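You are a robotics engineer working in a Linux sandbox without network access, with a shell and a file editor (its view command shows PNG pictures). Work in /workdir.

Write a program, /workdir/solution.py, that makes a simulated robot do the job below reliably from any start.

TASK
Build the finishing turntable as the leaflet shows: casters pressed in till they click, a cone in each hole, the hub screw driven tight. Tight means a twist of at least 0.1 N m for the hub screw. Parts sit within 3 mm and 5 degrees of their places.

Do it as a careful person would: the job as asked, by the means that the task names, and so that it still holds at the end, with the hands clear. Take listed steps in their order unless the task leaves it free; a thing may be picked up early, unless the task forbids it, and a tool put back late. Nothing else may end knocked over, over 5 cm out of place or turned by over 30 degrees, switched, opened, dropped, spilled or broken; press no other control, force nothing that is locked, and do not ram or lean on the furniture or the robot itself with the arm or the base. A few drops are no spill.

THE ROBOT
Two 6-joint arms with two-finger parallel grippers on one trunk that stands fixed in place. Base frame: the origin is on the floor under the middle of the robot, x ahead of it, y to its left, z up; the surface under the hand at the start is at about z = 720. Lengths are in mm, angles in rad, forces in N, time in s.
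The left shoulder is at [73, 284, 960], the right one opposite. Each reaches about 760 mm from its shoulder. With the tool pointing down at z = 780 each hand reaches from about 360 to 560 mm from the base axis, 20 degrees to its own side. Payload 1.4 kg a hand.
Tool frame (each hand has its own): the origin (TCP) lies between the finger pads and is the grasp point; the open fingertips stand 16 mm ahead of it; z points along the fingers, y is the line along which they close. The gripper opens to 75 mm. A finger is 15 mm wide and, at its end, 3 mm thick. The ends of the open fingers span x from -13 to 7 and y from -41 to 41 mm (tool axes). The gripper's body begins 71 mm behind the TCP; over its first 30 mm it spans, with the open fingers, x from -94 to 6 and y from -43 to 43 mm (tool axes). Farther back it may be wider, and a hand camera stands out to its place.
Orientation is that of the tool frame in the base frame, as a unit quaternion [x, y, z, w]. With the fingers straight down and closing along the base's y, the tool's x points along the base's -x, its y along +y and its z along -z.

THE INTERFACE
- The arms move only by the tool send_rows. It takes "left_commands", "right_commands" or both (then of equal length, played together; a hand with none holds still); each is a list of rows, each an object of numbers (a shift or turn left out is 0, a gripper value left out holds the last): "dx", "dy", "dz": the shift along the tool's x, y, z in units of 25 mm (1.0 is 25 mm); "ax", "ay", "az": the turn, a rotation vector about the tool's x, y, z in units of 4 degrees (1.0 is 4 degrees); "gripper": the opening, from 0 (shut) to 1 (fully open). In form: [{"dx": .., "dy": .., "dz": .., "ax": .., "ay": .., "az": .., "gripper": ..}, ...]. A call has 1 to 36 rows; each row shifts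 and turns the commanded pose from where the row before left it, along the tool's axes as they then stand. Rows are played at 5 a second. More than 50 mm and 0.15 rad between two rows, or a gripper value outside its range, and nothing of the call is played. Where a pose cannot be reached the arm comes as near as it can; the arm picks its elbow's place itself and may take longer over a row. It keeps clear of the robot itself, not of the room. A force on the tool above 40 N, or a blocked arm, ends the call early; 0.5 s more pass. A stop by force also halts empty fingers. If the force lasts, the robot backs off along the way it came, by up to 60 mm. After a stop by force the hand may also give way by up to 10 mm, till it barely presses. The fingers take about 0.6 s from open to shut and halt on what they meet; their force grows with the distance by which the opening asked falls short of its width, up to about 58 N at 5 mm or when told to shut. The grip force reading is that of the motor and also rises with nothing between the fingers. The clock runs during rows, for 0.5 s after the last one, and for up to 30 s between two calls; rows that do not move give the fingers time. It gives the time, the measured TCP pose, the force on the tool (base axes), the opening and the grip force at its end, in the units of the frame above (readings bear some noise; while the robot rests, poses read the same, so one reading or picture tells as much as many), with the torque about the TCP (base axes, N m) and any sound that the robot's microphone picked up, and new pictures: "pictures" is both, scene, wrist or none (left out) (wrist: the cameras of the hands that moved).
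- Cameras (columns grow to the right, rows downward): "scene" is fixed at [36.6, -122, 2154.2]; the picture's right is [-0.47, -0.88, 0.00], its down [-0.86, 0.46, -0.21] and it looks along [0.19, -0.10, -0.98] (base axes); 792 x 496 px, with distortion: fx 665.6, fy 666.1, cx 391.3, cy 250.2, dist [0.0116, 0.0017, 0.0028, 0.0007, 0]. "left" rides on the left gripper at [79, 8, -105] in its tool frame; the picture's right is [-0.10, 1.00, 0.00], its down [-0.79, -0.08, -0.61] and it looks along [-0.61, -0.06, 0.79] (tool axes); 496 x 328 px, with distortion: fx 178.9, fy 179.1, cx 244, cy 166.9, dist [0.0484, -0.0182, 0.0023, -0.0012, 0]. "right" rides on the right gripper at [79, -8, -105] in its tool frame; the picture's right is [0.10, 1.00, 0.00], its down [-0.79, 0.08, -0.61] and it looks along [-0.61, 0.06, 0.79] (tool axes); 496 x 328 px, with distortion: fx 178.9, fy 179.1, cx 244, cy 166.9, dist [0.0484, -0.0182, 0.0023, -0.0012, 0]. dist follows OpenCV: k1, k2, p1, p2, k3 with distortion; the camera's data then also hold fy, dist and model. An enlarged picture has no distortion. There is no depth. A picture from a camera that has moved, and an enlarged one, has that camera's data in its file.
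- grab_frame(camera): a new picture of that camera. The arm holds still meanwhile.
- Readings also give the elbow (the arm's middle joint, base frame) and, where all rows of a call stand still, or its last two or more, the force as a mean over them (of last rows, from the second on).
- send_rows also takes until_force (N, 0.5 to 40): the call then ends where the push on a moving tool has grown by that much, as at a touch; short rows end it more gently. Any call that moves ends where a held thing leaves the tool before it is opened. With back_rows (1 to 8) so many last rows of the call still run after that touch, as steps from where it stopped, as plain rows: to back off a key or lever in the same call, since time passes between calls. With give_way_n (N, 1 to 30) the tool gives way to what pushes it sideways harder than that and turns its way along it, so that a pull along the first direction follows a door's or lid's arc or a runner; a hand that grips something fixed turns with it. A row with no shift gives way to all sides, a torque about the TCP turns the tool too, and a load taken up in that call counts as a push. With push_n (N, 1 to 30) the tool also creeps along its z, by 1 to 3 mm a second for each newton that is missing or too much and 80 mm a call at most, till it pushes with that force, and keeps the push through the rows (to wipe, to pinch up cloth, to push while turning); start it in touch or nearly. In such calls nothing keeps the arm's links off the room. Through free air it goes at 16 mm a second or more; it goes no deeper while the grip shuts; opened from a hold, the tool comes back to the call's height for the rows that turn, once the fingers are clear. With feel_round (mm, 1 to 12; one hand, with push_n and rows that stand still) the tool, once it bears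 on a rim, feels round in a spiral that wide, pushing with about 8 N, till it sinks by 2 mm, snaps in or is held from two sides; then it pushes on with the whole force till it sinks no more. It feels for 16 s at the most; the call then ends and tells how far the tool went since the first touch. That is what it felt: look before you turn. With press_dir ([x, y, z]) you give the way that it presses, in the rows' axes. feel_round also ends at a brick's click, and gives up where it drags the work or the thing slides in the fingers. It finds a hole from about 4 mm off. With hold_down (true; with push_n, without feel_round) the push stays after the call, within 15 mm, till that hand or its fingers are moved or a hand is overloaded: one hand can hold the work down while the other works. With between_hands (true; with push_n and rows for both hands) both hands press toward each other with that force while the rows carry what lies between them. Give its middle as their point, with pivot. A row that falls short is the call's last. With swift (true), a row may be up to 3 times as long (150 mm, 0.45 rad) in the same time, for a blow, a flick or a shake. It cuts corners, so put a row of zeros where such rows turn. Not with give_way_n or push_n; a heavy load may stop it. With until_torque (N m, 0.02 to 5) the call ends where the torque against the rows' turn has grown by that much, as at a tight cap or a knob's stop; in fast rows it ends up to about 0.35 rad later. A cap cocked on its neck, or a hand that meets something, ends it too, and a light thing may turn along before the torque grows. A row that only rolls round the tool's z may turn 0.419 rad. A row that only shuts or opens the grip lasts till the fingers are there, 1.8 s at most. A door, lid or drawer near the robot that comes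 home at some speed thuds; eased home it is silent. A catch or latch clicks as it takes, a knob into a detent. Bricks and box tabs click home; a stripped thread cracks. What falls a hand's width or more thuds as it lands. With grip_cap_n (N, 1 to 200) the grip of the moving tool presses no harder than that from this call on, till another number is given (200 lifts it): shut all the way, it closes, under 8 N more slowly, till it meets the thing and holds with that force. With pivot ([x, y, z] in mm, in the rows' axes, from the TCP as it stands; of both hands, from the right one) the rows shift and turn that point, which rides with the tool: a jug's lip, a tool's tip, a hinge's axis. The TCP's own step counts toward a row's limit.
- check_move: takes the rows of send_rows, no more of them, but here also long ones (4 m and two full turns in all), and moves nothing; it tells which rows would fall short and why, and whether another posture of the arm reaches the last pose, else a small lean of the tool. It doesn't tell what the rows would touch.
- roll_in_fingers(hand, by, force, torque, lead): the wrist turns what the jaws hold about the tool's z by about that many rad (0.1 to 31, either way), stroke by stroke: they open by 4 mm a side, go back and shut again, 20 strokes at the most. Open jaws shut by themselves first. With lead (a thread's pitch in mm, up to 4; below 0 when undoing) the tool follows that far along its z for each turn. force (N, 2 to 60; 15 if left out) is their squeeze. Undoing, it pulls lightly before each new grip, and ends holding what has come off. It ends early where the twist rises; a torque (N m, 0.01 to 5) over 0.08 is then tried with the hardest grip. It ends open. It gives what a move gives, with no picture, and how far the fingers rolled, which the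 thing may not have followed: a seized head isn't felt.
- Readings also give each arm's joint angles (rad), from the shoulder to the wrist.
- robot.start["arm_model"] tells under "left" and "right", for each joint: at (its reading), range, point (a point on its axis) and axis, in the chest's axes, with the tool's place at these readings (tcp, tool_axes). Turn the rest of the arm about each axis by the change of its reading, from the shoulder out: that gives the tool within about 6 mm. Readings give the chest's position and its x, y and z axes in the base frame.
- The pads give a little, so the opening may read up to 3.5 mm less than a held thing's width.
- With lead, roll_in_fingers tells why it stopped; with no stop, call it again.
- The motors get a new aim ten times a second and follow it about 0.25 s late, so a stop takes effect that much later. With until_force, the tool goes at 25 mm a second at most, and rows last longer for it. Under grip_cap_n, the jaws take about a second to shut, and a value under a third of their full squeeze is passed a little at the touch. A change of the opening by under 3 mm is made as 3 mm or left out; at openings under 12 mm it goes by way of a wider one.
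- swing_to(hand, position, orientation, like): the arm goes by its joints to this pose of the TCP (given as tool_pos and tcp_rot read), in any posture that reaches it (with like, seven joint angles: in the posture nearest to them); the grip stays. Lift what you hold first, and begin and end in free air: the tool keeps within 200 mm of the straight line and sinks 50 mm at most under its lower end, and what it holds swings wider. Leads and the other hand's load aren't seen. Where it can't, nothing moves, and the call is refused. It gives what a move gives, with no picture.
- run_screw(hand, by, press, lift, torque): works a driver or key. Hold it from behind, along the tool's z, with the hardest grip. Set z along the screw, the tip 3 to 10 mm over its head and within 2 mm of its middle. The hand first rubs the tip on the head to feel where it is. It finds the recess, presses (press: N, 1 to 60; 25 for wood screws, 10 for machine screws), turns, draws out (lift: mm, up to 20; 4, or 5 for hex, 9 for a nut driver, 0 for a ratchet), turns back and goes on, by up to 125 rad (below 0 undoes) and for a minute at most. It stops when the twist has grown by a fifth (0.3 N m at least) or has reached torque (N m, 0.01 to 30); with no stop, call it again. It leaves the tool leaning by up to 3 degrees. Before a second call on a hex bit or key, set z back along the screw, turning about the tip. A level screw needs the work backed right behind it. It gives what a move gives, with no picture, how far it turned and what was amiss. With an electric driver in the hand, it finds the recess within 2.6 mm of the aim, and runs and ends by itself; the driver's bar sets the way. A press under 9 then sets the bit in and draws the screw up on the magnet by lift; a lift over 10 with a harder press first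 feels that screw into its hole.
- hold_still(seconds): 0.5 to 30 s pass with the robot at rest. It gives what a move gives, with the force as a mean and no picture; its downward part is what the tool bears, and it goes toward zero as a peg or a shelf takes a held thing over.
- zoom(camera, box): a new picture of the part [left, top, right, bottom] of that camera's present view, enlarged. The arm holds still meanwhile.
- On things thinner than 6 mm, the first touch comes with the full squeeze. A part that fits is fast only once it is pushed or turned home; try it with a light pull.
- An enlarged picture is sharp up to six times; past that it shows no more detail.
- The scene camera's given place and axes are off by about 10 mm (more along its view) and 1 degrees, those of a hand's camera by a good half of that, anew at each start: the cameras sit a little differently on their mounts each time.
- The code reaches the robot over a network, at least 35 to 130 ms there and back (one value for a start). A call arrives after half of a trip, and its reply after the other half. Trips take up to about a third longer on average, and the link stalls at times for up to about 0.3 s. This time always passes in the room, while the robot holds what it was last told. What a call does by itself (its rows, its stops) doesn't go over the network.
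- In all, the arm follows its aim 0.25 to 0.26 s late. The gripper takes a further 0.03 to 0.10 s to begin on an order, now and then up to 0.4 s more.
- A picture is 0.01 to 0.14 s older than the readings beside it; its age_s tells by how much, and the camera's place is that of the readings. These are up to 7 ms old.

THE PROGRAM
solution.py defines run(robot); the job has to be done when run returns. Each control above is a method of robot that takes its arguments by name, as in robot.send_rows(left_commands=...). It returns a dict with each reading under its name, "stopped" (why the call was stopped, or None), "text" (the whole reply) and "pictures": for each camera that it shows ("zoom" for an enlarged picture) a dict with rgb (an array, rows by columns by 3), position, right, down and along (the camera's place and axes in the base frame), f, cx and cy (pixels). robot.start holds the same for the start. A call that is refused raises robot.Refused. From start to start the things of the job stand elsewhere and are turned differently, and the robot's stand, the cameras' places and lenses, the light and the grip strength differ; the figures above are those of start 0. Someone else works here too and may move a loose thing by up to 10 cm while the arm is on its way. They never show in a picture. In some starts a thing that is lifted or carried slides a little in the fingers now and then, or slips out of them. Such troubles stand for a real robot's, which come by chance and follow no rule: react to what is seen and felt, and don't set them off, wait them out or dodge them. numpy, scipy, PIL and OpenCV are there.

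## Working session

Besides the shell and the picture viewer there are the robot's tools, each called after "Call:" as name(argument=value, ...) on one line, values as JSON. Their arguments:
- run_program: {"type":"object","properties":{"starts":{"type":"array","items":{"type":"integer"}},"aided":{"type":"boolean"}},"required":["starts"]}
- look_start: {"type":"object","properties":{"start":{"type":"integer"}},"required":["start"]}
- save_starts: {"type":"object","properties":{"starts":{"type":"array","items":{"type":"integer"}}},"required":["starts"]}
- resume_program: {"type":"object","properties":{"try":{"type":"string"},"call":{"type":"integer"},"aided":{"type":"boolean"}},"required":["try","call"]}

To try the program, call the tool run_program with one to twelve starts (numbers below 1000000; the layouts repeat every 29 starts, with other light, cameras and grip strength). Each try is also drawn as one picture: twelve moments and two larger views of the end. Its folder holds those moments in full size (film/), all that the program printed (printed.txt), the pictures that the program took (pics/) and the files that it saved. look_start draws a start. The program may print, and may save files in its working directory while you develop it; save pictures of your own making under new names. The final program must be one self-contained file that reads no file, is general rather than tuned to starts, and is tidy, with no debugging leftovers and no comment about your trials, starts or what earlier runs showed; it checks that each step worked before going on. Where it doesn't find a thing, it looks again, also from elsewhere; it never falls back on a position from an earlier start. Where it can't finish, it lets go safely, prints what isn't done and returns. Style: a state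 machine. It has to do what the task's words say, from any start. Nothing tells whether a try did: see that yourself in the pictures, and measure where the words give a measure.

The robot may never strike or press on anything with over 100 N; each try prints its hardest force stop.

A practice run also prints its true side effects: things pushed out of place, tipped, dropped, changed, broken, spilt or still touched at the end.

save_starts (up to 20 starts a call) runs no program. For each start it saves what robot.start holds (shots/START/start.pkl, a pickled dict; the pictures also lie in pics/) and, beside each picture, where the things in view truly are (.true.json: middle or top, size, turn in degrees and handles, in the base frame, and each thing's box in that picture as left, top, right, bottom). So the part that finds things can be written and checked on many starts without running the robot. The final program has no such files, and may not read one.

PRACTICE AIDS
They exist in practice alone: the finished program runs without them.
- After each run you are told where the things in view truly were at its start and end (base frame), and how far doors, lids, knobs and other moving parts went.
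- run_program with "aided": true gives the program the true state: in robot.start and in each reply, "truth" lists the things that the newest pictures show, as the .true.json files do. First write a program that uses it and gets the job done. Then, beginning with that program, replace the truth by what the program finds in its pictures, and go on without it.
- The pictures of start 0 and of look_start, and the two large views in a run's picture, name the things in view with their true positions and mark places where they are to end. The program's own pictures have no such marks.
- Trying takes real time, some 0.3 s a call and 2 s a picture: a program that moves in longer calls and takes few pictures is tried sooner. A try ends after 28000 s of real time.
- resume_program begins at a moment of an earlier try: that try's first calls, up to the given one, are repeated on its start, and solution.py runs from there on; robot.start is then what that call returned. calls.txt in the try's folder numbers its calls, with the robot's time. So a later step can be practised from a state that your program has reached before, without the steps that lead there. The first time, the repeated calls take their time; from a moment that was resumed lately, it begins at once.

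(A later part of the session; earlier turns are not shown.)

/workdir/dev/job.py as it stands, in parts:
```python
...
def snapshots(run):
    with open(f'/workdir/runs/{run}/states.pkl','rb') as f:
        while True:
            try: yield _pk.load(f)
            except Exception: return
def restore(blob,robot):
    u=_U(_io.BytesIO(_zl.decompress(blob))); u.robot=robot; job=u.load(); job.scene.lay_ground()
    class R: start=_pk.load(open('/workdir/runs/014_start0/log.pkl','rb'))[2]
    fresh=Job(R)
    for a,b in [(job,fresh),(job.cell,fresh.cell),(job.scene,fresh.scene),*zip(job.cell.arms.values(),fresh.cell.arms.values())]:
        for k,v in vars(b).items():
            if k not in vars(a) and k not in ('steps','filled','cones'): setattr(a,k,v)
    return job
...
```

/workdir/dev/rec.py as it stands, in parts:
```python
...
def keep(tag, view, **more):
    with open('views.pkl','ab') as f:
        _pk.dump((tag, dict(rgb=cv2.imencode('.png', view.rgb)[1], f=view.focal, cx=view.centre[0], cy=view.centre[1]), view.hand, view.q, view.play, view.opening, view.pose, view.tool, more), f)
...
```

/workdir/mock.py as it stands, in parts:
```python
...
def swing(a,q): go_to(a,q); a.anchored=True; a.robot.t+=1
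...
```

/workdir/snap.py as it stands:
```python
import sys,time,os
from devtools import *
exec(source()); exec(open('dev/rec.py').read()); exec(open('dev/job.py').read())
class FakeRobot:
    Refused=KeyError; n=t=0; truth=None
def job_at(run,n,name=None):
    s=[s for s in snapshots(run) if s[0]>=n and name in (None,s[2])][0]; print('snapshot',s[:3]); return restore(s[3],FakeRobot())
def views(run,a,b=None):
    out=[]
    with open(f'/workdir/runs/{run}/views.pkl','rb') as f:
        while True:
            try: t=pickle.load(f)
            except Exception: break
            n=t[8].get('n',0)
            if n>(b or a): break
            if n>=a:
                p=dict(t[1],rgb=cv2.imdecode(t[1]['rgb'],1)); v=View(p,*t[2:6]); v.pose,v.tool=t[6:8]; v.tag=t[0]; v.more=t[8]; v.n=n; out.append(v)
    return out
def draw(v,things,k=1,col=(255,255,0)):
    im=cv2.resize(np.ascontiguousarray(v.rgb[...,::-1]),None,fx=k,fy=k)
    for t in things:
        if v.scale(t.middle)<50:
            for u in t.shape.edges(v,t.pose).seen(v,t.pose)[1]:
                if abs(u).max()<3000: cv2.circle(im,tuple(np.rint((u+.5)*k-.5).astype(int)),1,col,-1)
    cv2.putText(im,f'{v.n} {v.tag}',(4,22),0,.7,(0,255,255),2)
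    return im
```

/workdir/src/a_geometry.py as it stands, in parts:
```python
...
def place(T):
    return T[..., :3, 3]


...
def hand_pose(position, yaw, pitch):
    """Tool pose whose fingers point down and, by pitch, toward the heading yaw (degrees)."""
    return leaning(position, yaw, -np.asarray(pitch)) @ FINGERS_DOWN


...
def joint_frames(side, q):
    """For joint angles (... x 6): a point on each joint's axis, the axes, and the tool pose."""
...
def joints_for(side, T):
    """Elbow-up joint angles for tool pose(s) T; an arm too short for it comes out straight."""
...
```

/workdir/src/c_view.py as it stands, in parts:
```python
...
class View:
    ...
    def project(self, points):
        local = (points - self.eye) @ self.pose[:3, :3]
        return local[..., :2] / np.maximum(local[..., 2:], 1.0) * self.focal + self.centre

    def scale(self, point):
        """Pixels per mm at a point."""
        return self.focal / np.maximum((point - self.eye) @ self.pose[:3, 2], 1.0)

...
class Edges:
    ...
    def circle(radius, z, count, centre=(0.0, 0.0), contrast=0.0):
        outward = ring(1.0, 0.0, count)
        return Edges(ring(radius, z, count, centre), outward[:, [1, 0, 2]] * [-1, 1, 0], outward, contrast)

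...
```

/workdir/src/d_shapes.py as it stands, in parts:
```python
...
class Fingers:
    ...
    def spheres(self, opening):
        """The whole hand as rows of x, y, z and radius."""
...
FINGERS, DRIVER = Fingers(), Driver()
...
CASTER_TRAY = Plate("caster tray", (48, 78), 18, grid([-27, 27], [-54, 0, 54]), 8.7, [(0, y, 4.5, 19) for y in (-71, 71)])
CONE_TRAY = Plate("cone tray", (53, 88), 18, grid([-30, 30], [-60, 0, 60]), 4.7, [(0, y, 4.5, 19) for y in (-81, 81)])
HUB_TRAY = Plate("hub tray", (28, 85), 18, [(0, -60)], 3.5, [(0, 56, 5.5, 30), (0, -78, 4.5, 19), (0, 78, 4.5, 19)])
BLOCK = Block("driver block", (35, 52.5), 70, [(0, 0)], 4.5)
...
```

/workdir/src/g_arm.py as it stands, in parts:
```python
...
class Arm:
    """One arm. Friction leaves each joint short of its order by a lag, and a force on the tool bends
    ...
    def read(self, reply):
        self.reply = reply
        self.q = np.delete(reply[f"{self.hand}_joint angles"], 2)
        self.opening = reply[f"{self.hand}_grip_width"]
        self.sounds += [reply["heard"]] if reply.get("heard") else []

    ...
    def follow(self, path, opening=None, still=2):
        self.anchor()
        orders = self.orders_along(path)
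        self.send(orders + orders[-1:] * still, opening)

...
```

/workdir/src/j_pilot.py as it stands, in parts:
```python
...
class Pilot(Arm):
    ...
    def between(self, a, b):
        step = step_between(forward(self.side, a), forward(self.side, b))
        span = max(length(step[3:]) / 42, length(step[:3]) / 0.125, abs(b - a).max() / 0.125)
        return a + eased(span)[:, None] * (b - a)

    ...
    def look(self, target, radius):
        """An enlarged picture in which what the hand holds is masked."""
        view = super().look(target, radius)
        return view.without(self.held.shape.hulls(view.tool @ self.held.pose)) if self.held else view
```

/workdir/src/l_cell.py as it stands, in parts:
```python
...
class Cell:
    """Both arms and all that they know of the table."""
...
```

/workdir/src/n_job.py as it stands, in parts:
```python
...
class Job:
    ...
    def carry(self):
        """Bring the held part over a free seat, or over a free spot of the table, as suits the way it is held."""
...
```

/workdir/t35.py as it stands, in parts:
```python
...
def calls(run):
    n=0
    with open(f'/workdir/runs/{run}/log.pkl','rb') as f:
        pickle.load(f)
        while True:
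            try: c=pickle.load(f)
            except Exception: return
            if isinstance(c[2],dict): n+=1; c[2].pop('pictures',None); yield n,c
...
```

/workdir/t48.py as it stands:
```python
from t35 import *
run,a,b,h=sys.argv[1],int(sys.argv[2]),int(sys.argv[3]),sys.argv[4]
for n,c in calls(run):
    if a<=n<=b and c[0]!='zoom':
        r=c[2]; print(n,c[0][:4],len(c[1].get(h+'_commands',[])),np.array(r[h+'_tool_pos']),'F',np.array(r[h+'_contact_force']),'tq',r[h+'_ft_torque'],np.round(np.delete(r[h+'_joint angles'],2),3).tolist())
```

View /workdir/view/a.png

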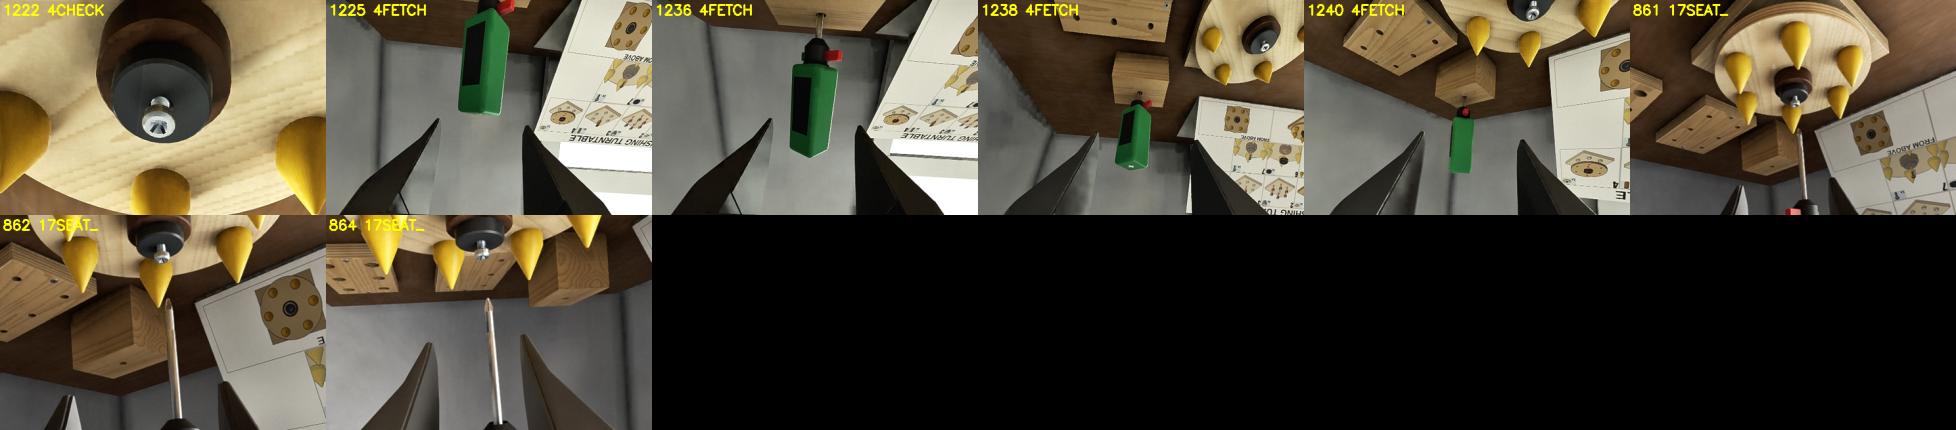

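```bash
cd /workdir && cat > t50.py <<'E'
exec(open('snap.py').read())
from t35 import calls
import glob
for d in sorted(glob.glob('runs/03[01]_start*')):
    run=d[5:]; s=next(snapshots(run),None)
    if not s: continue
    job=restore(s[3],FakeRobot()); F=job.scene.fixtures
    T=next(c[2]['truth'] for n,c in calls(run) if c[2].get('truth') and any('screwdriver' in t['name'] for t in c[2]['truth']))
    t=[t for t in T if 'screwdriver' in t['name']]
    hd=lambda P:np.degrees(np.arctan2(P[1,0],P[0,0]))
    print(run,[(x['name'][-6:],x['centre'],x.get('yaw')) for x in t][:2],'est %.0f block %.0f'%(hd(F[DRIVER].pose),hd(F[BLOCK].pose)),'hub' if HUB_TRAY in F else 'NOHUB',[s.name for s in (CASTER_TRAY,CONE_TRAY) if s not in F])
E
python t50.py; sed -n '/FETCH_DRIVER/,$p' runs/031_start22/out.txt | grep -v "pin \|steer\|CHOOSE" | cut -c1-200 | head -56
```

```text
#989 1605s cpu139 FETCH_DRIVER  0
    grip 41.9
#1002 1633s cpu140 SEAT_BIT  0
SEAT_BIT: the right arm was stopped: stopped in row 13 (right hand): the arm was blocked; the commanded pose is now the measured one
#1003 1637s cpu140 RECOVER  0
#1006 1640s cpu140 SEAT_BIT  0
    plate platter 0.80 sight 1.00 (-0.3 0.8 -0.6 1.6) #1012
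    bit 0.69 vs guess (-0.5 3.1 -1.7) miss (4.5 4.3 26.1) tilt 1.2
    bit 0.64 vs guess (-1.6 1.8 2.3) miss (-0.1 3.0 8.6) tilt 0.7
    bit 0.64 vs guess (-0.3 0.8 -0.5) miss (2.3 0.9 8.5) tilt 0.4
    bit 0.64 vs guess (1.5 -1.0 0.4) miss (-0.8 -2.7 -0.1) tilt 1.3
    bit 0.64 vs guess (-1.7 -0.1 -0.9) miss (0.8 -0.2 6.7) tilt 0.5
    bit 0.66 vs guess (0.7 -0.0 0.6) miss (-2.9 -4.4 0.4) tilt 1.4
    bit 0.63 vs guess (1.2 -1.2 0.4) miss (1.0 2.4 9.6) tilt 0.8
    bit 0.66 vs guess (-0.5 0.7 0.1) miss (-1.2 -0.3 -0.7) tilt 1.3
    bit 0.66 vs guess (-1.0 0.1 -0.8) miss (0.2 0.9 6.0) tilt 0.9
    bit 0.65 vs guess (1.3 -0.2 0.5) miss (-1.6 -0.8 -0.7) tilt 1.3
    bit 0.64 vs guess (-0.7 -0.9 -0.1) miss (0.5 0.4 7.4) tilt 0.5
    bit 0.67 vs guess (0.6 1.1 -0.2) miss (-2.3 -1.9 -0.2) tilt 1.5
    bit 0.66 vs guess (-0.6 -0.5 0.6) miss (0.0 0.6 7.5) tilt 1.1
    bit 0.65 vs guess (0.5 0.1 -0.8) miss (-1.2 -0.5 -0.8) tilt 1.4
    bit 0.66 vs guess (-0.5 -0.2 0.6) miss (0.4 0.3 6.4) tilt 0.7
    bit 0.67 vs guess (0.8 0.6 -0.4) miss (-1.1 -0.1 -1.1) tilt 1.2
    bit 0.69 vs guess (-2.3 1.5 0.3) miss (-0.2 1.8 6.1) tilt 1.0
    bit 0.62 vs guess (0.9 -1.3 -0.8) miss (2.2 -0.6 6.3) tilt 0.5
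    bit 0.66 vs guess (0.5 -0.6 0.3) miss (1.5 0.1 7.8) tilt 0.7
    bit 0.70 vs guess (1.1 1.1 1.3) miss (-0.8 -0.9 -0.0) tilt 1.3
    bit 0.68 vs guess (-1.0 0.5 -0.4) miss (0.2 -0.1 5.3) tilt 0.8
    bit 0.66 vs guess (2.5 -2.3 0.4) miss (-1.8 -1.3 0.3) tilt 1.3
    bit 0.67 vs guess (-2.4 1.1 -1.0) miss (0.0 2.7 7.3) tilt 1.1
    bit 0.61 vs guess (0.1 -0.3 -0.7) miss (2.0 1.0 7.7) tilt 0.8
    bit 0.68 vs guess (0.2 0.6 0.5) miss (-0.6 -0.4 -2.3) tilt 1.3
#1208 2081s cpu158 DRIVE  0
    HEARD click #1223
DRIVE: the right arm was stopped: stopped in row 8 (right hand): the arm was blocked; the commanded pose is now the measured one
#1225 2116s cpu158 RECOVER  0
#1228 2119s cpu158 RETURN_DRIVER  0
#1266 2188s cpu159 REVIEW  0
    plate platter 0.79 sight 0.98 (-0.8 0.2 -1.0 0.9) #1269
    plate platter 0.77 sight 0.98 (0.2 -0.2 -0.1 -0.3) #1271
    seat True 0.8 mm 1.1 deg 0.68 (1.0 1.0) (406 103 782) T(407 105 782)t0
    seat True 1.4 mm 0.5 deg 0.69 (1.0 1.0) (422 34 783) T(424 37 782)t0
    seat True 0.1 mm 1.4 deg 0.73 (1.0 1.0) (489 14 783) T(491 18 782)t0
    seat True 0.4 mm 0.9 deg 0.74 (1.0 1.0) (540 63 783) T(541 67 782)t0
    seat True 0.2 mm 0.4 deg 0.67 (1.0 1.0) (524 131 782) T(524 135 782)t0
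    seat True 0.6 mm 3.0 deg 0.72 (1.0 1.0) (457 151 782) T(457 154 782)t0
#1271 2203s cpu160 FINISH  0
The turntable is built.
END t 2209 calls 1272 cpu 160 mem 280
END wall 57 min
END painting cone (541 67 782)t0 (407 105 782)t0 (457 154 782)t0 (424 37 782)t0 (524 135 782)t0 (491 18 782)t0
END ball caster (419 54 743)t0 (529 54 743)t0 (419 118 743)t0 (474 22 743)t0 (530 118 743)t0
END bronze sleeve (474 86 764)t0
END hub washer (474 86 788)t0
END hub screw (474 86 786)t0
END turntable platter (474 86 769)t0Traceback (most recent call last):
  File "/workdir/t50.py", line 8, in <module>
    T=next(c[2]['truth'] for n,c in calls(run) if c[2].get('truth') and any('screwdriver' in t['name'] for t in c[2]['truth']))
StopIteration
```

```bash
cd /workdir && tail -3 runs/031_start22/out.txt | cut -c1-300; python - <<'E'
from t35 import *
names={}
for n,c in calls('031_start22'):
    for t in c[2].get('truth') or []: names.setdefault(t['name'],(n,{k:v for k,v in t.items() if k!='box'}))
for k,v in names.items(): print(str(v)[:220])
E
python t48.py 031_start22 1001 1008 right | cut -c1-170; python t48.py 031_start22 1222 1228 right| cut -c1-170; ls shots | head -40 | tr '\n' ' '
```

```text
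END turntable platter (474 86 769)t0
END turntable base (474 86 753)t0
END []
(1, {'name': 'turntable base', 'centre': [476.0, 87.0, 753.0], 'size': [172.0, 172.0, 67.0], 'yaw': -90.0, 'tilt': 0, 'foot_top_z': [720.0, 787.0]})
(1, {'name': 'bronze sleeve', 'centre': [408.0, 219.0, 743.0], 'size': [20.0, 20.0, 46.0], 'yaw': -39.0, 'tilt': 0, 'foot_top_z': [720.0, 766.0]})
(1, {'name': 'turntable platter', 'centre': [452.0, 391.0, 734.0], 'size': [184.0, 184.0, 28.0], 'yaw': 6.0, 'tilt': 0, 'foot_top_z': [720.0, 748.0]})
(1, {'name': 'hub washer', 'centre': [266.0, 225.0, 742.0], 'size': [34.0, 34.0, 9.0], 'yaw': 8.0, 'tilt': 0, 'foot_top_z': [738.0, 747.0]})
(1, {'name': 'painting cone', 'centre': [327.0, 100.0, 743.0], 'size': [28.0, 28.0, 46.0], 'yaw': -114.0, 'tilt': 0, 'foot_top_z': [720.0, 766.0]})
(1, {'name': 'ball caster', 'centre': [257.0, -32.0, 732.0], 'size': [22.0, 22.0, 24.0], 'yaw': 113.0, 'tilt': 0, 'foot_top_z': [720.0, 744.0]})
(1273, {'name': 'hub screw', 'centre': [474.0, 86.0, 786.0], 'size': [11.0, 11.0, 20.0], 'yaw': 91.0, 'tilt': 0, 'foot_top_z': [776.0, 796.0]})
1001 send 1 [ 596.8 -105.4  943.4] F [-1.8 -0.3 -2.1] tq [0.04, 0.12, 0.03] [0.438, 0.541, 1.609, -0.024, 1.95, 0.248]
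1002 send 15 [ 596.3 -107.5 1018.7] F [-1.2 -0.4 -4.4] tq [0.01, -0.05, -0.02] [0.435, 0.476, 1.398, 0.257, 1.944, 0.244]
1003 send 13 [ 466.6   95.9 1040.3] F [ 0.  -0.3 -3.1] tq [0.07, -0.06, 0.0] [0.787, 0.445, 1.346, 0.33, 1.63, 0.021]
1004 send 0 [ 465.9   95.2 1039. ] F [-0.4 -0.5 -2.7] tq [0.04, -0.01, -0.04] [0.787, 0.445, 1.347, 0.337, 1.63, 0.021]
1005 swin 0 [ 466.5   94.7 1040. ] F [ 0.4  1.  -3.3] tq [0.01, 0.03, -0.01] [0.787, 0.443, 1.346, 0.337, 1.632, 0.019]
1006 send 2 [ 466.6   94.6 1040.1] F [ 0.1  0.3 -3. ] tq [-0.03, 0.04, -0.02] [0.787, 0.443, 1.346, 0.335, 1.632, 0.019]
1007 send 6 [ 474.1   96.3 1047.1] F [-3.1 -1.1 -4. ] tq [-0.03, 0.03, -0.05] [0.778, 0.443, 1.347, 0.293, 1.627, 0.014]
1008 send 0 [ 474.8   96.4 1047.9] F [-2.3 -1.  -3.7] tq [-0.02, 0.02, -0.07] [0.777, 0.445, 1.344, 0.293, 1.625, 0.014]
1222 send 8 [ 473.    94.8 1008.3] F [1.5 0.4 6.9] tq [0.21, -0.13, 0.75] [0.764, 0.463, 1.45, 0.204, 1.574, -0.014]
1223 send 8 [ 473.2   94.5 1008.3] F [1.2 1.4 7.5] tq [0.1, -0.17, 0.3] [0.764, 0.463, 1.45, 0.204, 1.576, -0.01]
1224 swin 0 [ 475.2   95.  1013.5] F [-0.5 -1.1 -0.8] tq [-0.33, 0.12, 0.2] [0.764, 0.459, 1.445, 0.197, 1.58, -0.016]
1225 send 8 [ 472.3   91.9 1028.8] F [-0.7  1.1 -2.7] tq [0.02, -0.04, 0.03] [0.764, 0.456, 1.37, 0.304, 1.578, -0.016]
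1226 send 0 [ 471.2   91.  1027. ] F [-0.5  0.4 -2.2] tq [0.05, -0.02, 0.02] [0.764, 0.456, 1.372, 0.311, 1.578, -0.016]
1227 swin 0 [ 471.7   91.2 1028.3] F [-0.4  0.1 -2.9] tq [-0.02, 0.01, 0.0] [0.764, 0.456, 1.37, 0.311, 1.58, -0.017]
1228 send 2 [ 471.8   91.2 1028.4] F [ 0.3  0.3 -3.6] tq [0.0, 0.03, -0.01] [0.764, 0.454, 1.37, 0.311, 1.58, -0.017]
0 1 10 11 12 13 14 15 16 17 18 19 2 20 21 22 23 24 25 26 27 28 3 4 5 6 7 8 9 
```

```bash
cd /workdir && python t48.py 031_start14 538 558 left | cut -c1-170; python t48.py 031_start12 186 200 left | cut -c1-150|head -14; sed -i "s/^    T=next.*$//; s/^    t=\[t for.*$//; s/\[(x\['name'\].*\[:2\],'est/'est/" t50.py; python t50.py
```

```text
538 send 3 [378.3 -16.3 787.3] F [ 1.4 -0.7 -0.1] tq [0.04, 0.05, 0.0] [0.808, 0.538, 2.175, -0.346, 1.691, 0.192]
539 send 3 [377.9 -17.2 787.3] F [-0.5 -0.1  0.6] tq [-0.03, 0.02, 0.01] [0.81, 0.538, 2.175, -0.346, 1.689, 0.192]
540 send 9 [375.  -14.8 776. ] F [0.1 0.  1.3] tq [-0.01, 0.03, 0.03] [0.81, 0.565, 2.176, -0.356, 1.689, 0.194]
541 swin 0 [376.2 -14.1 777. ] F [-1.2  0.  -1.3] tq [0.0, -0.03, 0.0] [0.808, 0.564, 2.176, -0.354, 1.689, 0.192]
542 send 5 [374.9 -13.3 774.8] F [ 1.4 -2.1  2.1] tq [-0.01, -0.04, 0.03] [0.806, 0.567, 2.176, -0.353, 1.686, 0.195]
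543 send 6 [377.6 -15.4 783.6] F [ 0.8 -1.1 -1.8] tq [0.0, -0.02, 0.01] [0.808, 0.546, 2.175, -0.346, 1.689, 0.19]
545 send 3 [379.3 -16.7 789.3] F [ 1.6 -1.2 -2.1] tq [0.0, 0.02, -0.01] [0.808, 0.532, 2.175, -0.346, 1.693, 0.192]
546 send 3 [378.7 -16.7 788.5] F [ 1.  -0.7 -1.7] tq [-0.04, 0.01, -0.02] [0.808, 0.534, 2.175, -0.346, 1.693, 0.192]
547 send 3 [378.9 -16.3 788.4] F [ 0.  -1.2 -2.2] tq [-0.02, 0.01, -0.01] [0.808, 0.534, 2.175, -0.346, 1.691, 0.192]
548 send 3 [378.7 -16.4 788.3] F [ 1.3 -0.6 -1.1] tq [-0.02, 0.0, -0.04] [0.808, 0.534, 2.176, -0.346, 1.691, 0.192]
549 send 9 [375.7 -13.2 776.2] F [-0.6  0.2  1. ] tq [0.04, 0.03, -0.03] [0.808, 0.564, 2.178, -0.354, 1.691, 0.194]
550 swin 0 [376.8 -13.2 777.7] F [ 0.2  0.  -0.4] tq [-0.02, 0.0, 0.0] [0.806, 0.56, 2.176, -0.353, 1.691, 0.192]
551 send 5 [374.2 -14.  775.5] F [ 0.8 -0.2  2. ] tq [-0.05, -0.05, -0.02] [0.81, 0.565, 2.176, -0.351, 1.688, 0.197]
552 send 6 [377.4 -15.5 783.9] F [ 0.9 -0.8 -2.4] tq [0.0, -0.02, 0.01] [0.808, 0.545, 2.176, -0.347, 1.691, 0.192]
554 send 3 [378.8 -16.6 788. ] F [ 0.8 -0.5 -2.5] tq [-0.01, -0.03, 0.01] [0.808, 0.536, 2.176, -0.347, 1.693, 0.192]
555 send 9 [375.5 -13.7 776.6] F [-0.1  1.   1.4] tq [0.02, 0.0, 0.01] [0.808, 0.562, 2.178, -0.353, 1.689, 0.194]
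556 swin 0 [376.6 -13.3 777.9] F [-1.3  0.3 -1.4] tq [0.03, 0.0, 0.04] [0.806, 0.56, 2.176, -0.353, 1.691, 0.192]
557 send 5 [374.5 -13.5 775.8] F [ 1.4 -1.6  2.1] tq [-0.07, -0.05, -0.01] [0.808, 0.564, 2.178, -0.351, 1.686, 0.195]
558 send 6 [378.2 -15.6 785.1] F [ 0.8 -1.2 -2.5] tq [0.02, -0.02, 0.03] [0.806, 0.543, 2.176, -0.347, 1.691, 0.19]
187 send 0 [ 299.1  371.5 1060. ] F [0.8 0.4 0.4] tq [0.04, 0.03, 0.01] [-0.314, -0.195, 1.677, 1.314, 1.461, -0.293]
188 send 0 [ 299.1  371.4 1060. ] F [-0.1  0.  -0.3] tq [-0.02, 0.01, -0.01] [-0.314, -0.195, 1.677, 1.314, 1.461, -0.293]
189 send 0 [ 299.1  371.4 1060. ] F [-0.2 -0.3  0.1] tq [0.01, 0.0, 0.02] [-0.314, -0.195, 1.677, 1.314, 1.461, -0.293]
190 send 0 [ 299.1  371.4 1060.1] F [ 0.4 -0.6 -0.5] tq [0.02, 0.02, 0.02] [-0.314, -0.195, 1.677, 1.314, 1.461, -0.293]
191 swin 0 [ 299.1  371.4 1060.1] F [ 0.3 -0.2 -0.3] tq [0.03, 0.04, 0.04] [-0.314, -0.195, 1.677, 1.314, 1.461, -0.293]
192 send 0 [ 299.1  371.4 1060.1] F [-0.6 -0.1  0. ] tq [0.0, 0.03, 0.01] [-0.314, -0.195, 1.677, 1.314, 1.461, -0.293]
193 send 0 [ 299.1  371.4 1060.1] F [ 0.   1.  -0.2] tq [-0.02, 0.01, -0.01] [-0.314, -0.195, 1.677, 1.314, 1.461, -0.293]
195 send 0 [ 299.1  371.4 1060.1] F [-0.5 -0.3  0.4] tq [0.04, 0.02, -0.02] [-0.314, -0.195, 1.677, 1.314, 1.461, -0.293]
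196 send 0 [ 299.1  371.4 1060.1] F [-0.2  0.2 -0.6] tq [0.01, 0.01, -0.04] [-0.314, -0.195, 1.677, 1.314, 1.461, -0.293]
197 send 0 [ 299.1  371.4 1060.1] F [-0.5 -0.2 -1.1] tq [0.02, -0.03, 0.01] [-0.314, -0.195, 1.677, 1.314, 1.461, -0.293]
198 send 0 [ 299.1  371.4 1060.1] F [0.  0.6 0.5] tq [0.01, 0.05, 0.01] [-0.314, -0.195, 1.677, 1.314, 1.461, -0.293]
199 send 0 [ 299.1  371.4 1060.1] F [ 0.5  0.3 -0.2] tq [0.02, 0.01, 0.02] [-0.314, -0.195, 1.677, 1.314, 1.461, -0.293]
200 send 0 [ 299.1  371.4 1060.1] F [ 0.5 -0.2 -0.2] tq [-0.01, -0.01, 0.03] [-0.314, -0.195, 1.677, 1.314, 1.461, -0.293]
030_start0 est 0 block -1 hub []
030_start10 est 2 block -0 hub []
030_start11 est 2 block 1 hub []
030_start13 est 1 block 0 hub []
030_start19 est -0 block -0 hub []
030_start2 est -1 block -1 hub []
030_start21 est 2 block -0 hub []
030_start25 est 1 block -1 hub []
030_start6 est 2 block 0 hub []
030_start7 est -0 block 0 hub []
030_start9 est 1 block -0 hub []
031_start1 est 2 block -0 hub []
031_start12 est -1 block -0 hub []
031_start14 est 0 block 1 hub []
031_start15 est 2 block -0 hub []
031_start17 est 3 block -0 hub []
031_start18 est -1 block -0 NOHUB []
031_start22 est -0 block 1 hub []
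031_start26 est 1 block -0 hub []
031_start3 est -0 block -1 hub []
031_start4 est -0 block -0 hub []
031_start8 est 0 block 0 hub []
```

```bash
cd /workdir && python - <<'E'
from t35 import *
C=dict(calls('031_start14'))
for n in (540,542):
    R=C[n][1]['left_commands']; print(n,{k:round(sum(r.get(k,0) for r in R)*(25 if k[0]=='d' else 4),1) for k in ('dx','dy','dz','ax','ay','az')})
E
python t48.py 031_start14 268 278 left | cut -c1-150;python t48.py 031_start14 268 278 right | cut -c1-150; python - <<'E'
import cv2,numpy as np,glob
fs=sorted(glob.glob('/workdir/runs/031_start4/film/*')); print([f[-12:] for f in fs])
ims=[cv2.imread(f) for f in fs]
cv2.imwrite('/workdir/view/b.png',np.vstack([np.hstack([cv2.resize(i,(480,300)) for i in ims[k:k+4]]) for k in (0,4,8)]))
E
```

```text
540 {'dx': 19.7, 'dy': 3.5, 'dz': 8.5, 'ax': -0.7, 'ay': 2.6, 'az': 0.3}
542 {'dx': 45.2, 'dy': 7.9, 'dz': 0.5, 'ax': -1.3, 'ay': 8.1, 'az': 1.0}
268 send 7 [506.   -8.5 796.7] F [ 5.1 -3.  -1.1] tq [0.01, 0.01, -0.03] [0.487, 1.108, 0.902, 1.021, 1.44, 1.792]
269 swin 0 [505.8  -8.5 796.6] F [ 3.4 -2.2 -1. ] tq [0.05, 0.01, -0.02] [0.487, 1.108, 0.904, 1.021, 1.44, 1.794]
271 send 5 [504.1 -14.5 790.6] F [-2.1  3.   0.4] tq [-0.03, 0.04, -0.03] [0.499, 1.112, 0.92, 0.99, 1.445, 1.799]
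272 send 3 [504.3 -14.8 791.5] F [-1.   0.3 -0.6] tq [0.03, 0.0, 0.0] [0.499, 1.112, 0.918, 0.991, 1.442, 1.799]
273 send 7 [501.7 -13.4 781.9] F [-3.2  1.5  1.6] tq [0.04, 0.0, 0.03] [0.499, 1.129, 0.92, 0.99, 1.442, 1.799]
274 send 6 [499.3 -12.7 776.8] F [-2.5  1.6  9.9] tq [0.04, 0.0, -0.05] [0.501, 1.141, 0.916, 0.995, 1.447, 1.799]
275 send 4 [499.6 -12.5 774.9] F [ 0.   0.5 15.9] tq [0.03, 0.01, -0.03] [0.501, 1.148, 0.909, 0.998, 1.447, 1.799]
276 send 4 [492.8  -7.7 768.1] F [-1.1  0.8 18.6] tq [0.08, 0.0, -0.02] [0.501, 1.157, 0.915, 1.019, 1.45, 1.798]
277 swin 0 [494.4  -8.4 775.5] F [-2.8  2.5  1.4] tq [0.02, 0.01, -0.01] [0.499, 1.138, 0.923, 1.016, 1.447, 1.799]
278 send 6 [492.4  -9.1 800.2] F [-0.4  0.4 -1.7] tq [0.02, -0.07, 0.04] [0.501, 1.105, 0.887, 1.089, 1.447, 1.798]
268 send 0 [ 299.1 -371.5 1066.1] F [ 1.5 -0.5  0.1] tq [0.0, -0.06, 0.01] [-0.314, -0.194, 1.651, 1.332, 1.459, -0.293]
269 swin 0 [ 299.1 -371.5 1066.1] F [ 0.1 -0.7 -0.7] tq [0.0, -0.03, 0.02] [-0.314, -0.194, 1.651, 1.332, 1.459, -0.293]
271 send 0 [ 299.1 -371.5 1066.2] F [-0.2 -0.6 -1.5] tq [-0.02, -0.05, 0.01] [-0.314, -0.194, 1.651, 1.332, 1.459, -0.293]
272 send 0 [ 299.1 -371.5 1066.2] F [-0.2 -0.4 -1. ] tq [0.01, -0.04, -0.03] [-0.314, -0.194, 1.651, 1.332, 1.459, -0.293]
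273 send 0 [ 299.1 -371.4 1066.3] F [ 0.8 -0.7 -0.9] tq [0.02, 0.01, 0.01] [-0.314, -0.194, 1.651, 1.332, 1.459, -0.295]
274 send 0 [ 299.1 -371.4 1066.3] F [-0.1 -0.4 -0.4] tq [-0.02, 0.0, -0.02] [-0.314, -0.195, 1.651, 1.332, 1.459, -0.295]
275 send 0 [ 298.8 -371.3 1066.2] F [ 0.2 -0.7 -1. ] tq [-0.01, 0.0, -0.02] [-0.314, -0.195, 1.651, 1.332, 1.459, -0.295]
276 send 0 [ 298.8 -371.3 1066.2] F [ 0.1  0.5 -1.4] tq [-0.02, 0.02, -0.04] [-0.314, -0.195, 1.651, 1.332, 1.459, -0.295]
277 swin 0 [ 298.8 -371.3 1066.2] F [-1.  -0.5  0.1] tq [0.0, -0.01, -0.03] [-0.314, -0.195, 1.651, 1.332, 1.459, -0.295]
278 send 0 [ 298.8 -371.2 1066.3] F [-0.3 -0.9 -0.6] tq [-0.02, -0.03, -0.04] [-0.314, -0.195, 1.651, 1.332, 1.459, -0.295]
['lm/00_0s.png', 'm/01_59s.png', '/02_151s.png', '/03_247s.png', '/04_391s.png', '/05_599s.png', '/06_974s.png', '07_1204s.png', '08_1485s.png', '09_1832s.png', '10_2259s.png', '11_2599s.png']
```

View /workdir/view/b.png

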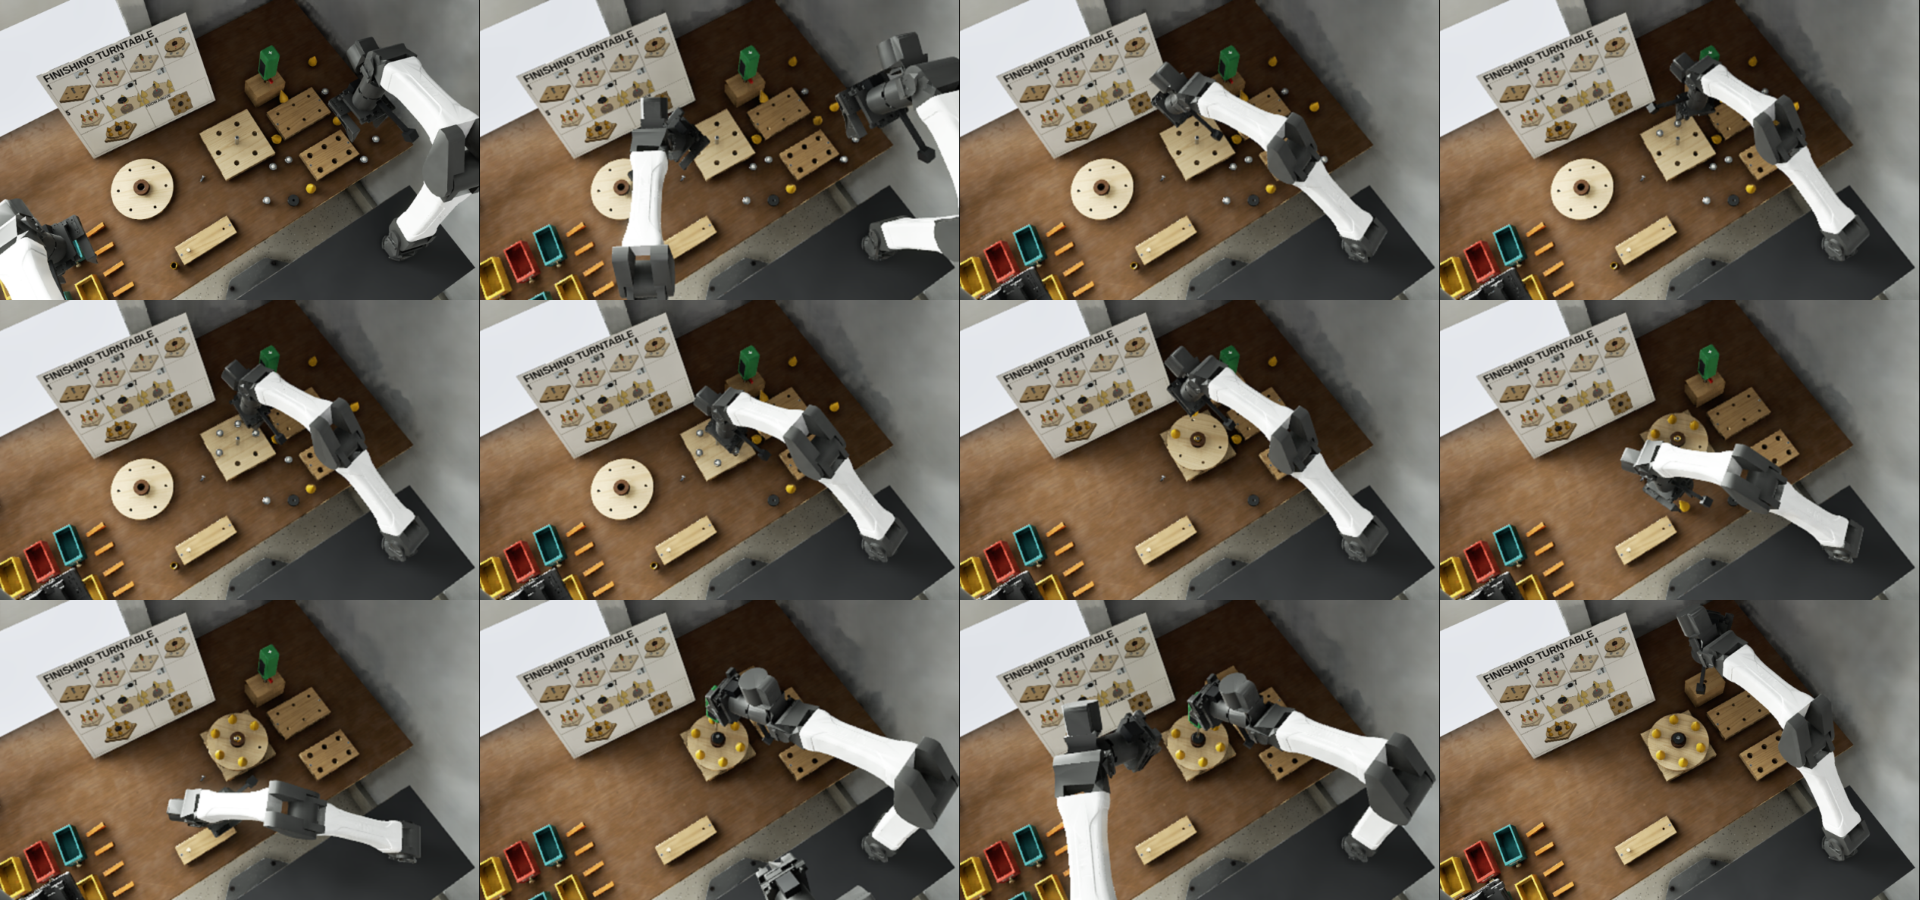

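```bash
cd /workdir && python - <<'E'
from t35 import *
C=dict(calls('031_start14'))
print([ (k,str(v)[:300]) for k,v in C[542][2].items() if k not in ('truth','text') and not k.startswith(('left_','right_','chest'))])
print(C[542][2]['text'][:400])
import glob,collections
K=collections.Counter()
for d in glob.glob('runs/031_start*'):
    for n,c in calls(d[5:]):
        for k,v in c[2].items():
            if not k.startswith(('left_','right_','chest')) and k not in('truth','text','time_s') and v: K[re.sub(r'[-\d.]+','#',k+': '+str(v))[:170]]+=1
for k,v in K.most_common(20): print(v,k)
E
cat src/a_geometry.py | sed -n 60,160p
```

```text
[('stopped', 'None'), ('time_s', '932.3'), ("left joints allow a turn about the tool's z of", '[2.269, -1.92]')]
time_s: 932.3
left_tool_pos: [374.9, -13.3, 774.8]
left_tcp_rot: [0.26, 0.892, -0.129, 0.347]
left_contact_force: [1.4, -2.1, 2.1]
left_ft_torque: [-0.01, -0.04, 0.03]
left_grip_width: 20.2
left_grasp_force: 57.8
left_joint angles: [0.806, 0.567, 0.0, 2.176, -0.353, 1.686, 0.195]
left_elbow: [172.0, 182.9, 1183.1]
right_tool_pos: [297.4, -371.0, 1058.2]
right_tcp_rot: [0.003, 0.985, 0.001, 0.171]

4765 right joints allow a turn about the tool's z of: [#, #]
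2586 left joints allow a turn about the tool's z of: [#, #]
216 stops so far: #
189 stops so far: #, the hardest at # N
62 heard: snap
6 heard: click
3 stopped: stopped in row # (left hand): the held thing left the tool; the commanded pose is now the measured one
3 stopped in row # (left hand): the held thing left the tool; the commanded pose is now the measured one
2 stopped: stopped in row # (right hand): the arm was blocked; the commanded pose is now the measured one
2 stopped in row # (right hand): the arm was blocked; the commanded pose is now the measured one
1 stopped: stopped in row # (right hand): the force on the tool passed its limit at # N (the readings are from after the stop); the commanded pose is now the measured one
1 stopped in row # (right hand): the force on the tool passed its limit at # N (the readings are from after the stop); the commanded pose is now the measured one
1 stopped: stopped in row # (right hand): the held thing left the tool; the commanded pose is now the measured one
1 stopped in row # (right hand): the held thing left the tool; the commanded pose is now the measured one
def nudged(T, step):
    """T turned about its own origin by step[:3] and shifted by step[3:], in the outer axes."""
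    U = np.array(T)
    U[:3, :3] = cv2.Rodrigues(np.array(step[:3], float))[0] @ T[:3, :3]
    U[:3, 3] += step[3:]
    return U


def step_between(A, B):
    """The step for which nudged(A, step) is B."""
    return np.r_[Rotation.from_matrix(B[:3, :3] @ A[:3, :3].T).as_rotvec(), place(B) - place(A)]


def length(v):
    return np.linalg.norm(v, axis=-1)


def unit(v):
    return v / np.maximum(length(v), 1e-9)[..., None]


def ring(radius, z, count, centre=(0.0, 0.0)):
    a = np.arange(count) * 2 * np.pi / count
    return np.c_[centre[0] + radius * np.cos(a), centre[1] + radius * np.sin(a), np.full(count, float(z))]


def grid(*axes):
    """All combinations of the values along the axes, one to a row."""
    return np.stack(np.meshgrid(*axes, indexing="ij"), -1).reshape(-1, len(axes))


def tilt_of(T):
    """Angle (degrees) between the pose's z and the vertical."""
    return np.degrees(np.arccos(np.clip(T[..., 2, 2], -1, 1)))


def leaning(position, heading, tilt):
    """Pose whose z leans by tilt toward the compass heading (degrees); its y stays level."""
    return placed(turn(2, np.radians(heading)) @ turn(1, np.radians(tilt)), position)


FINGERS_DOWN = np.diag([-1.0, 1.0, -1.0, 1.0])


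def hand_pose(position, yaw, pitch):
    """Tool pose whose fingers point down and, by pitch, toward the heading yaw (degrees)."""
    return leaning(position, yaw, -np.asarray(pitch)) @ FINGERS_DOWN


# ---------------------------------------------------------------- arm kinematics

SIDES = {"left": 1.0, "right": -1.0}
SHOULDER_OUT, UPPER_ARM, FOREARM, WRIST = 20.0, 264.0, (245.0, 60.0), 74.0
WRIST_TO_TCP = np.array([44.0, 0.0, 166.25])
JOINT_LOW = np.array([-2.583, -1.535, 0.50, -1.535, 0.035, -2.059])
JOINT_HIGH = np.array([3.019, 2.059, 3.054, 1.535, 3.106, 2.059])


def shoulder(side):
    return np.array([60.0, 300.0 * side, 960.0])


def joint_frames(side, q):
    """For joint angles (... x 6): a point on each joint's axis, the axes, and the tool pose."""
    q = np.asarray(q, float)
    links = ((shift(*shoulder(side)), 2, -side, 0.0), (shift(SHOULDER_OUT), 1, 1.0, 0.0),
             (shift(z=UPPER_ARM), 1, 1.0, np.pi / 2), (shift(FOREARM[0], 0, FOREARM[1]), 1, 1.0, np.pi / 2),
             (shift(z=-WRIST), 0, side, np.pi / 2), (np.eye(4), 2, side, 0.0))
    T, points, axes = np.eye(4), [], []
    for k, (link, axis, sense, zero) in enumerate(links):
        T = T @ link @ turn(axis, sense * (q[..., k] - zero))
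        points.append(place(T))
        axes.append(sense * T[..., :3, axis])
    return np.stack(points, -2), np.stack(axes, -2), T @ FINGERS_DOWN @ shift(*WRIST_TO_TCP)


def forward(side, q):
    return joint_frames(side, q)[2]


def joints_for(side, T):
    """Elbow-up joint angles for tool pose(s) T; an arm too short for it comes out straight."""
    wrist = place(T) - T[..., :3, :3] @ WRIST_TO_TCP - shoulder(side)
    swing = np.arctan2(wrist[..., 1], wrist[..., 0])
    M = turn(2, -swing) @ T @ FINGERS_DOWN
    pitch = np.arctan2(M[..., 0, 2], M[..., 2, 2])
    out = length(wrist[..., :2]) - SHOULDER_OUT + WRIST * np.sin(pitch)
    up = wrist[..., 2] + WRIST * np.cos(pitch)
    fore = np.hypot(*FOREARM)
    cosine = np.clip((out ** 2 + up ** 2 - UPPER_ARM ** 2 - fore ** 2) / (2 * UPPER_ARM * fore), -1, 1)
    bend = np.arccos(cosine)
    lift = np.arctan2(out, up) - np.arctan2(fore * np.sin(bend), UPPER_ARM + fore * cosine)
    elbow = bend + np.arctan2(FOREARM[1], FOREARM[0])
    return np.stack([-side * swing, lift, elbow, pitch + np.pi - lift - elbow,
                     np.pi / 2 - side * np.arcsin(np.clip(M[..., 1, 2], -1, 1)),
                     side * np.arctan2(M[..., 1, 0], M[..., 1, 1])], -1)


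def joint_room(q):
    """How far (rad) the joints are from their nearest end."""
    return np.minimum(q - JOINT_LOW, JOINT_HIGH - q).min(-1)
```

```bash
cd /workdir && cat build.py dev/rec.py; cat > dev/exp_hand.py <<'E'
def go(robot):
    cell=Cell(robot); R,L=cell.arms['right'],cell.arms['left']
    for a in (R,L): a.swing(a.parked)
    def shot(tag,p):
        v=Arm.look(L,p,150); keep(tag,v,n=robot.n,held=None,other=R.q,op=R.opening)
    base=joints_for(-1,hand_pose([430,-130,900],25,0))
    R.follow(R.between(R.q,base))
    for yaw,pos in ((-62,[300,170,985]),(-100,[500,190,985])):
        L.follow(L.between(L.q,joints_for(1,hand_pose(pos,yaw,50))))
        for roll in (0,1.57):
            R.follow(R.between(R.q,base+[0,0,0,0,0,roll]))
            shot('a',place(R.pose)+[0,0,150]); shot('b',place(R.pose)+[0,0,60])
        R.follow(R.between(R.q,base))
E
python build.py dev/exp_hand.py
```

```text
import sys,glob
from devtools import source
s=source()
if len(sys.argv)>1: s+='\n\n'+open('dev/rec.py').read()+''.join('\n\n'+open(f).read() for f in sys.argv[1:])
open('solution.py','w').write(s); compile(s,'solution.py','exec'); print(len(s.split('\n')),'lines')
# ---- development harness
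import pickle as _pk, sys as _sys, time as _time, traceback as _tb
np.set_printoptions(precision=2, suppress=True, linewidth=200)
class Recorder:
    def __init__(s, robot):
        s._r = robot; s.Refused = robot.Refused; s.start = robot.start; s.n = 0; s.t = 0.0; s.truth = robot.start.get('truth')
        s._f = open('log.pkl', 'wb'); _pk.dump(('start', {}, robot.start), s._f)
    def __getattr__(s, name):
        fn = getattr(s._r, name)
        def call(**k):
            try: r = fn(**k)
            except s.Refused as e:
                _pk.dump((name, k, str(e)), s._f); s._f.flush(); print('REFUSED', name, e); raise
            s.n += 1; s.t = r.get('time_s', s.t); s.last = r
            if 'truth' in r and r['truth']: s.truth = r['truth']
            d = dict(r)
            if 'pictures' in d: d['pictures'] = {c: dict(p, rgb=cv2.imencode('.png', p['rgb'])[1]) for c, p in r['pictures'].items()}
            _pk.dump((name, k, d), s._f); s._f.flush()
            return r
        return call
def extra(reply):
    keys=('time_s','left_','right_','chest','truth')
    return ' | '.join(l for l in reply['text'].split('\n') if not l.startswith(keys))
def keep(tag, view, **more):
    with open('views.pkl','ab') as f:
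        _pk.dump((tag, dict(rgb=cv2.imencode('.png', view.rgb)[1], f=view.focal, cx=view.centre[0], cy=view.centre[1]), view.hand, view.q, view.play, view.opening, view.pose, view.tool, more), f)
def run(robot):
    _sys.stdout=open('out.txt','w',buffering=1)
    robot=Recorder(robot)
    try: go(robot)
    except Exception: _tb.print_exc(file=_sys.stdout)
3009 lines
```

Call:
run_program(starts=[5], aided=true)

```text
start 5: the program ran to its end; ended at 41 s after 19 calls; force stops 0; side effects: none; picture: runs/032_start5/film.png
truly, at the start (base frame, mm): turntable base middle [495.0, 94.0, 753.0], turned -74.0 degrees; bronze sleeve middle [223.0, 361.0, 743.0], turned 7.0 degrees; turntable platter middle [485.0, 348.0, 734.0], turned -23.0 degrees; hub washer middle [280.0, 190.0, 724.0], turned -151.0 degrees; painting cone middle [290.0, 117.0, 743.0], turned -135.0 degrees; painting cone middle [449.0, -262.0, 743.0], turned -55.0 degrees; painting cone middle [606.0, -235.0, 743.0], turned -122.0 degrees; painting cone middle [305.0, -305.0, 743.0], turned -175.0 degrees; painting cone middle [222.0, -6.0, 743.0], turned 168.0 degrees; painting cone middle [385.0, -111.0, 743.0], turned -121.0 degrees; ball caster middle [515.0, -50.0, 732.0], turned 172.0 degrees; ball caster middle [319.0, -43.0, 732.0], turned -95.0 degrees; ball caster middle [427.0, -47.0, 732.0], turned 152.0 degrees; ball caster middle [370.0, -59.0, 732.0], turned 43.0 degrees; ball caster middle [368.0, -293.0, 732.0], turned -171.0 degrees; ball caster middle [238.0, -198.0, 732.0], turned 177.0 degrees
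truly, at the end (base frame, mm): turntable base middle [495.0, 94.0, 753.0], turned -74.0 degrees; bronze sleeve middle [223.0, 361.0, 743.0], turned 7.0 degrees; turntable platter middle [485.0, 348.0, 734.0], turned -23.0 degrees; hub washer middle [280.0, 190.0, 724.0], turned -151.0 degrees; painting cone middle [290.0, 117.0, 743.0], turned -135.0 degrees; painting cone middle [449.0, -262.0, 743.0], turned -55.0 degrees; painting cone middle [606.0, -235.0, 743.0], turned -122.0 degrees; painting cone middle [305.0, -305.0, 743.0], turned -175.0 degrees; painting cone middle [222.0, -6.0, 743.0], turned 168.0 degrees; painting cone middle [385.0, -111.0, 743.0], turned -121.0 degrees; ball caster middle [515.0, -50.0, 732.0], turned 172.0 degrees; ball caster middle [319.0, -43.0, 732.0], turned -95.0 degrees; ball caster middle [427.0, -47.0, 732.0], turned 152.0 degrees; ball caster middle [370.0, -59.0, 732.0], turned 43.0 degrees; ball caster middle [368.0, -293.0, 732.0], turned -171.0 degrees; ball caster middle [238.0, -198.0, 732.0], turned 177.0 degrees
```

```bash
cd /workdir && cat runs/032_start5/out.txt; cat > t51.py <<'E'
exec(open('snap.py').read())
vs=views('032_start5',1,99); ims=[]
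for v in vs:
    q=v.more['other']; pts,axes,T=joint_frames(-1,q); k=1.3
    im=cv2.resize(np.ascontiguousarray(v.rgb[...,::-1]),None,fx=k,fy=k); im=np.clip(im*1.6,0,255).astype(np.uint8)
    S=FINGERS.spheres(v.more['op']); S=S[S[:,3]>10]
    balls=[(p,r) for p,r in zip(carry(T,S[:,:3]),S[:,3])]+[(pts[3]+(pts[2]-pts[3])*a,45) for a in np.linspace(0,1,6)]
    for p,r in balls: cv2.circle(im,tuple((v.project(p)*k).astype(int)),int(r*v.scale(p)*k),(255,255,0),1)
    for p in (pts[3],pts[4],place(T)): cv2.circle(im,tuple((v.project(p)*k).astype(int)),3,(0,0,255),-1)
    cv2.putText(im,'%d %.2f px/mm'%(v.n,v.scale(pts[4])*k),(4,22),0,.7,(0,255,255),2); ims.append(im)
ims=[ims[i] for i in (0,2,4,6,1,7)]
cv2.imwrite('view/a.png',np.vstack([np.hstack(ims[:3]),np.hstack(ims[3:])]))
E
python t51.py
```

```text
(no output)
```

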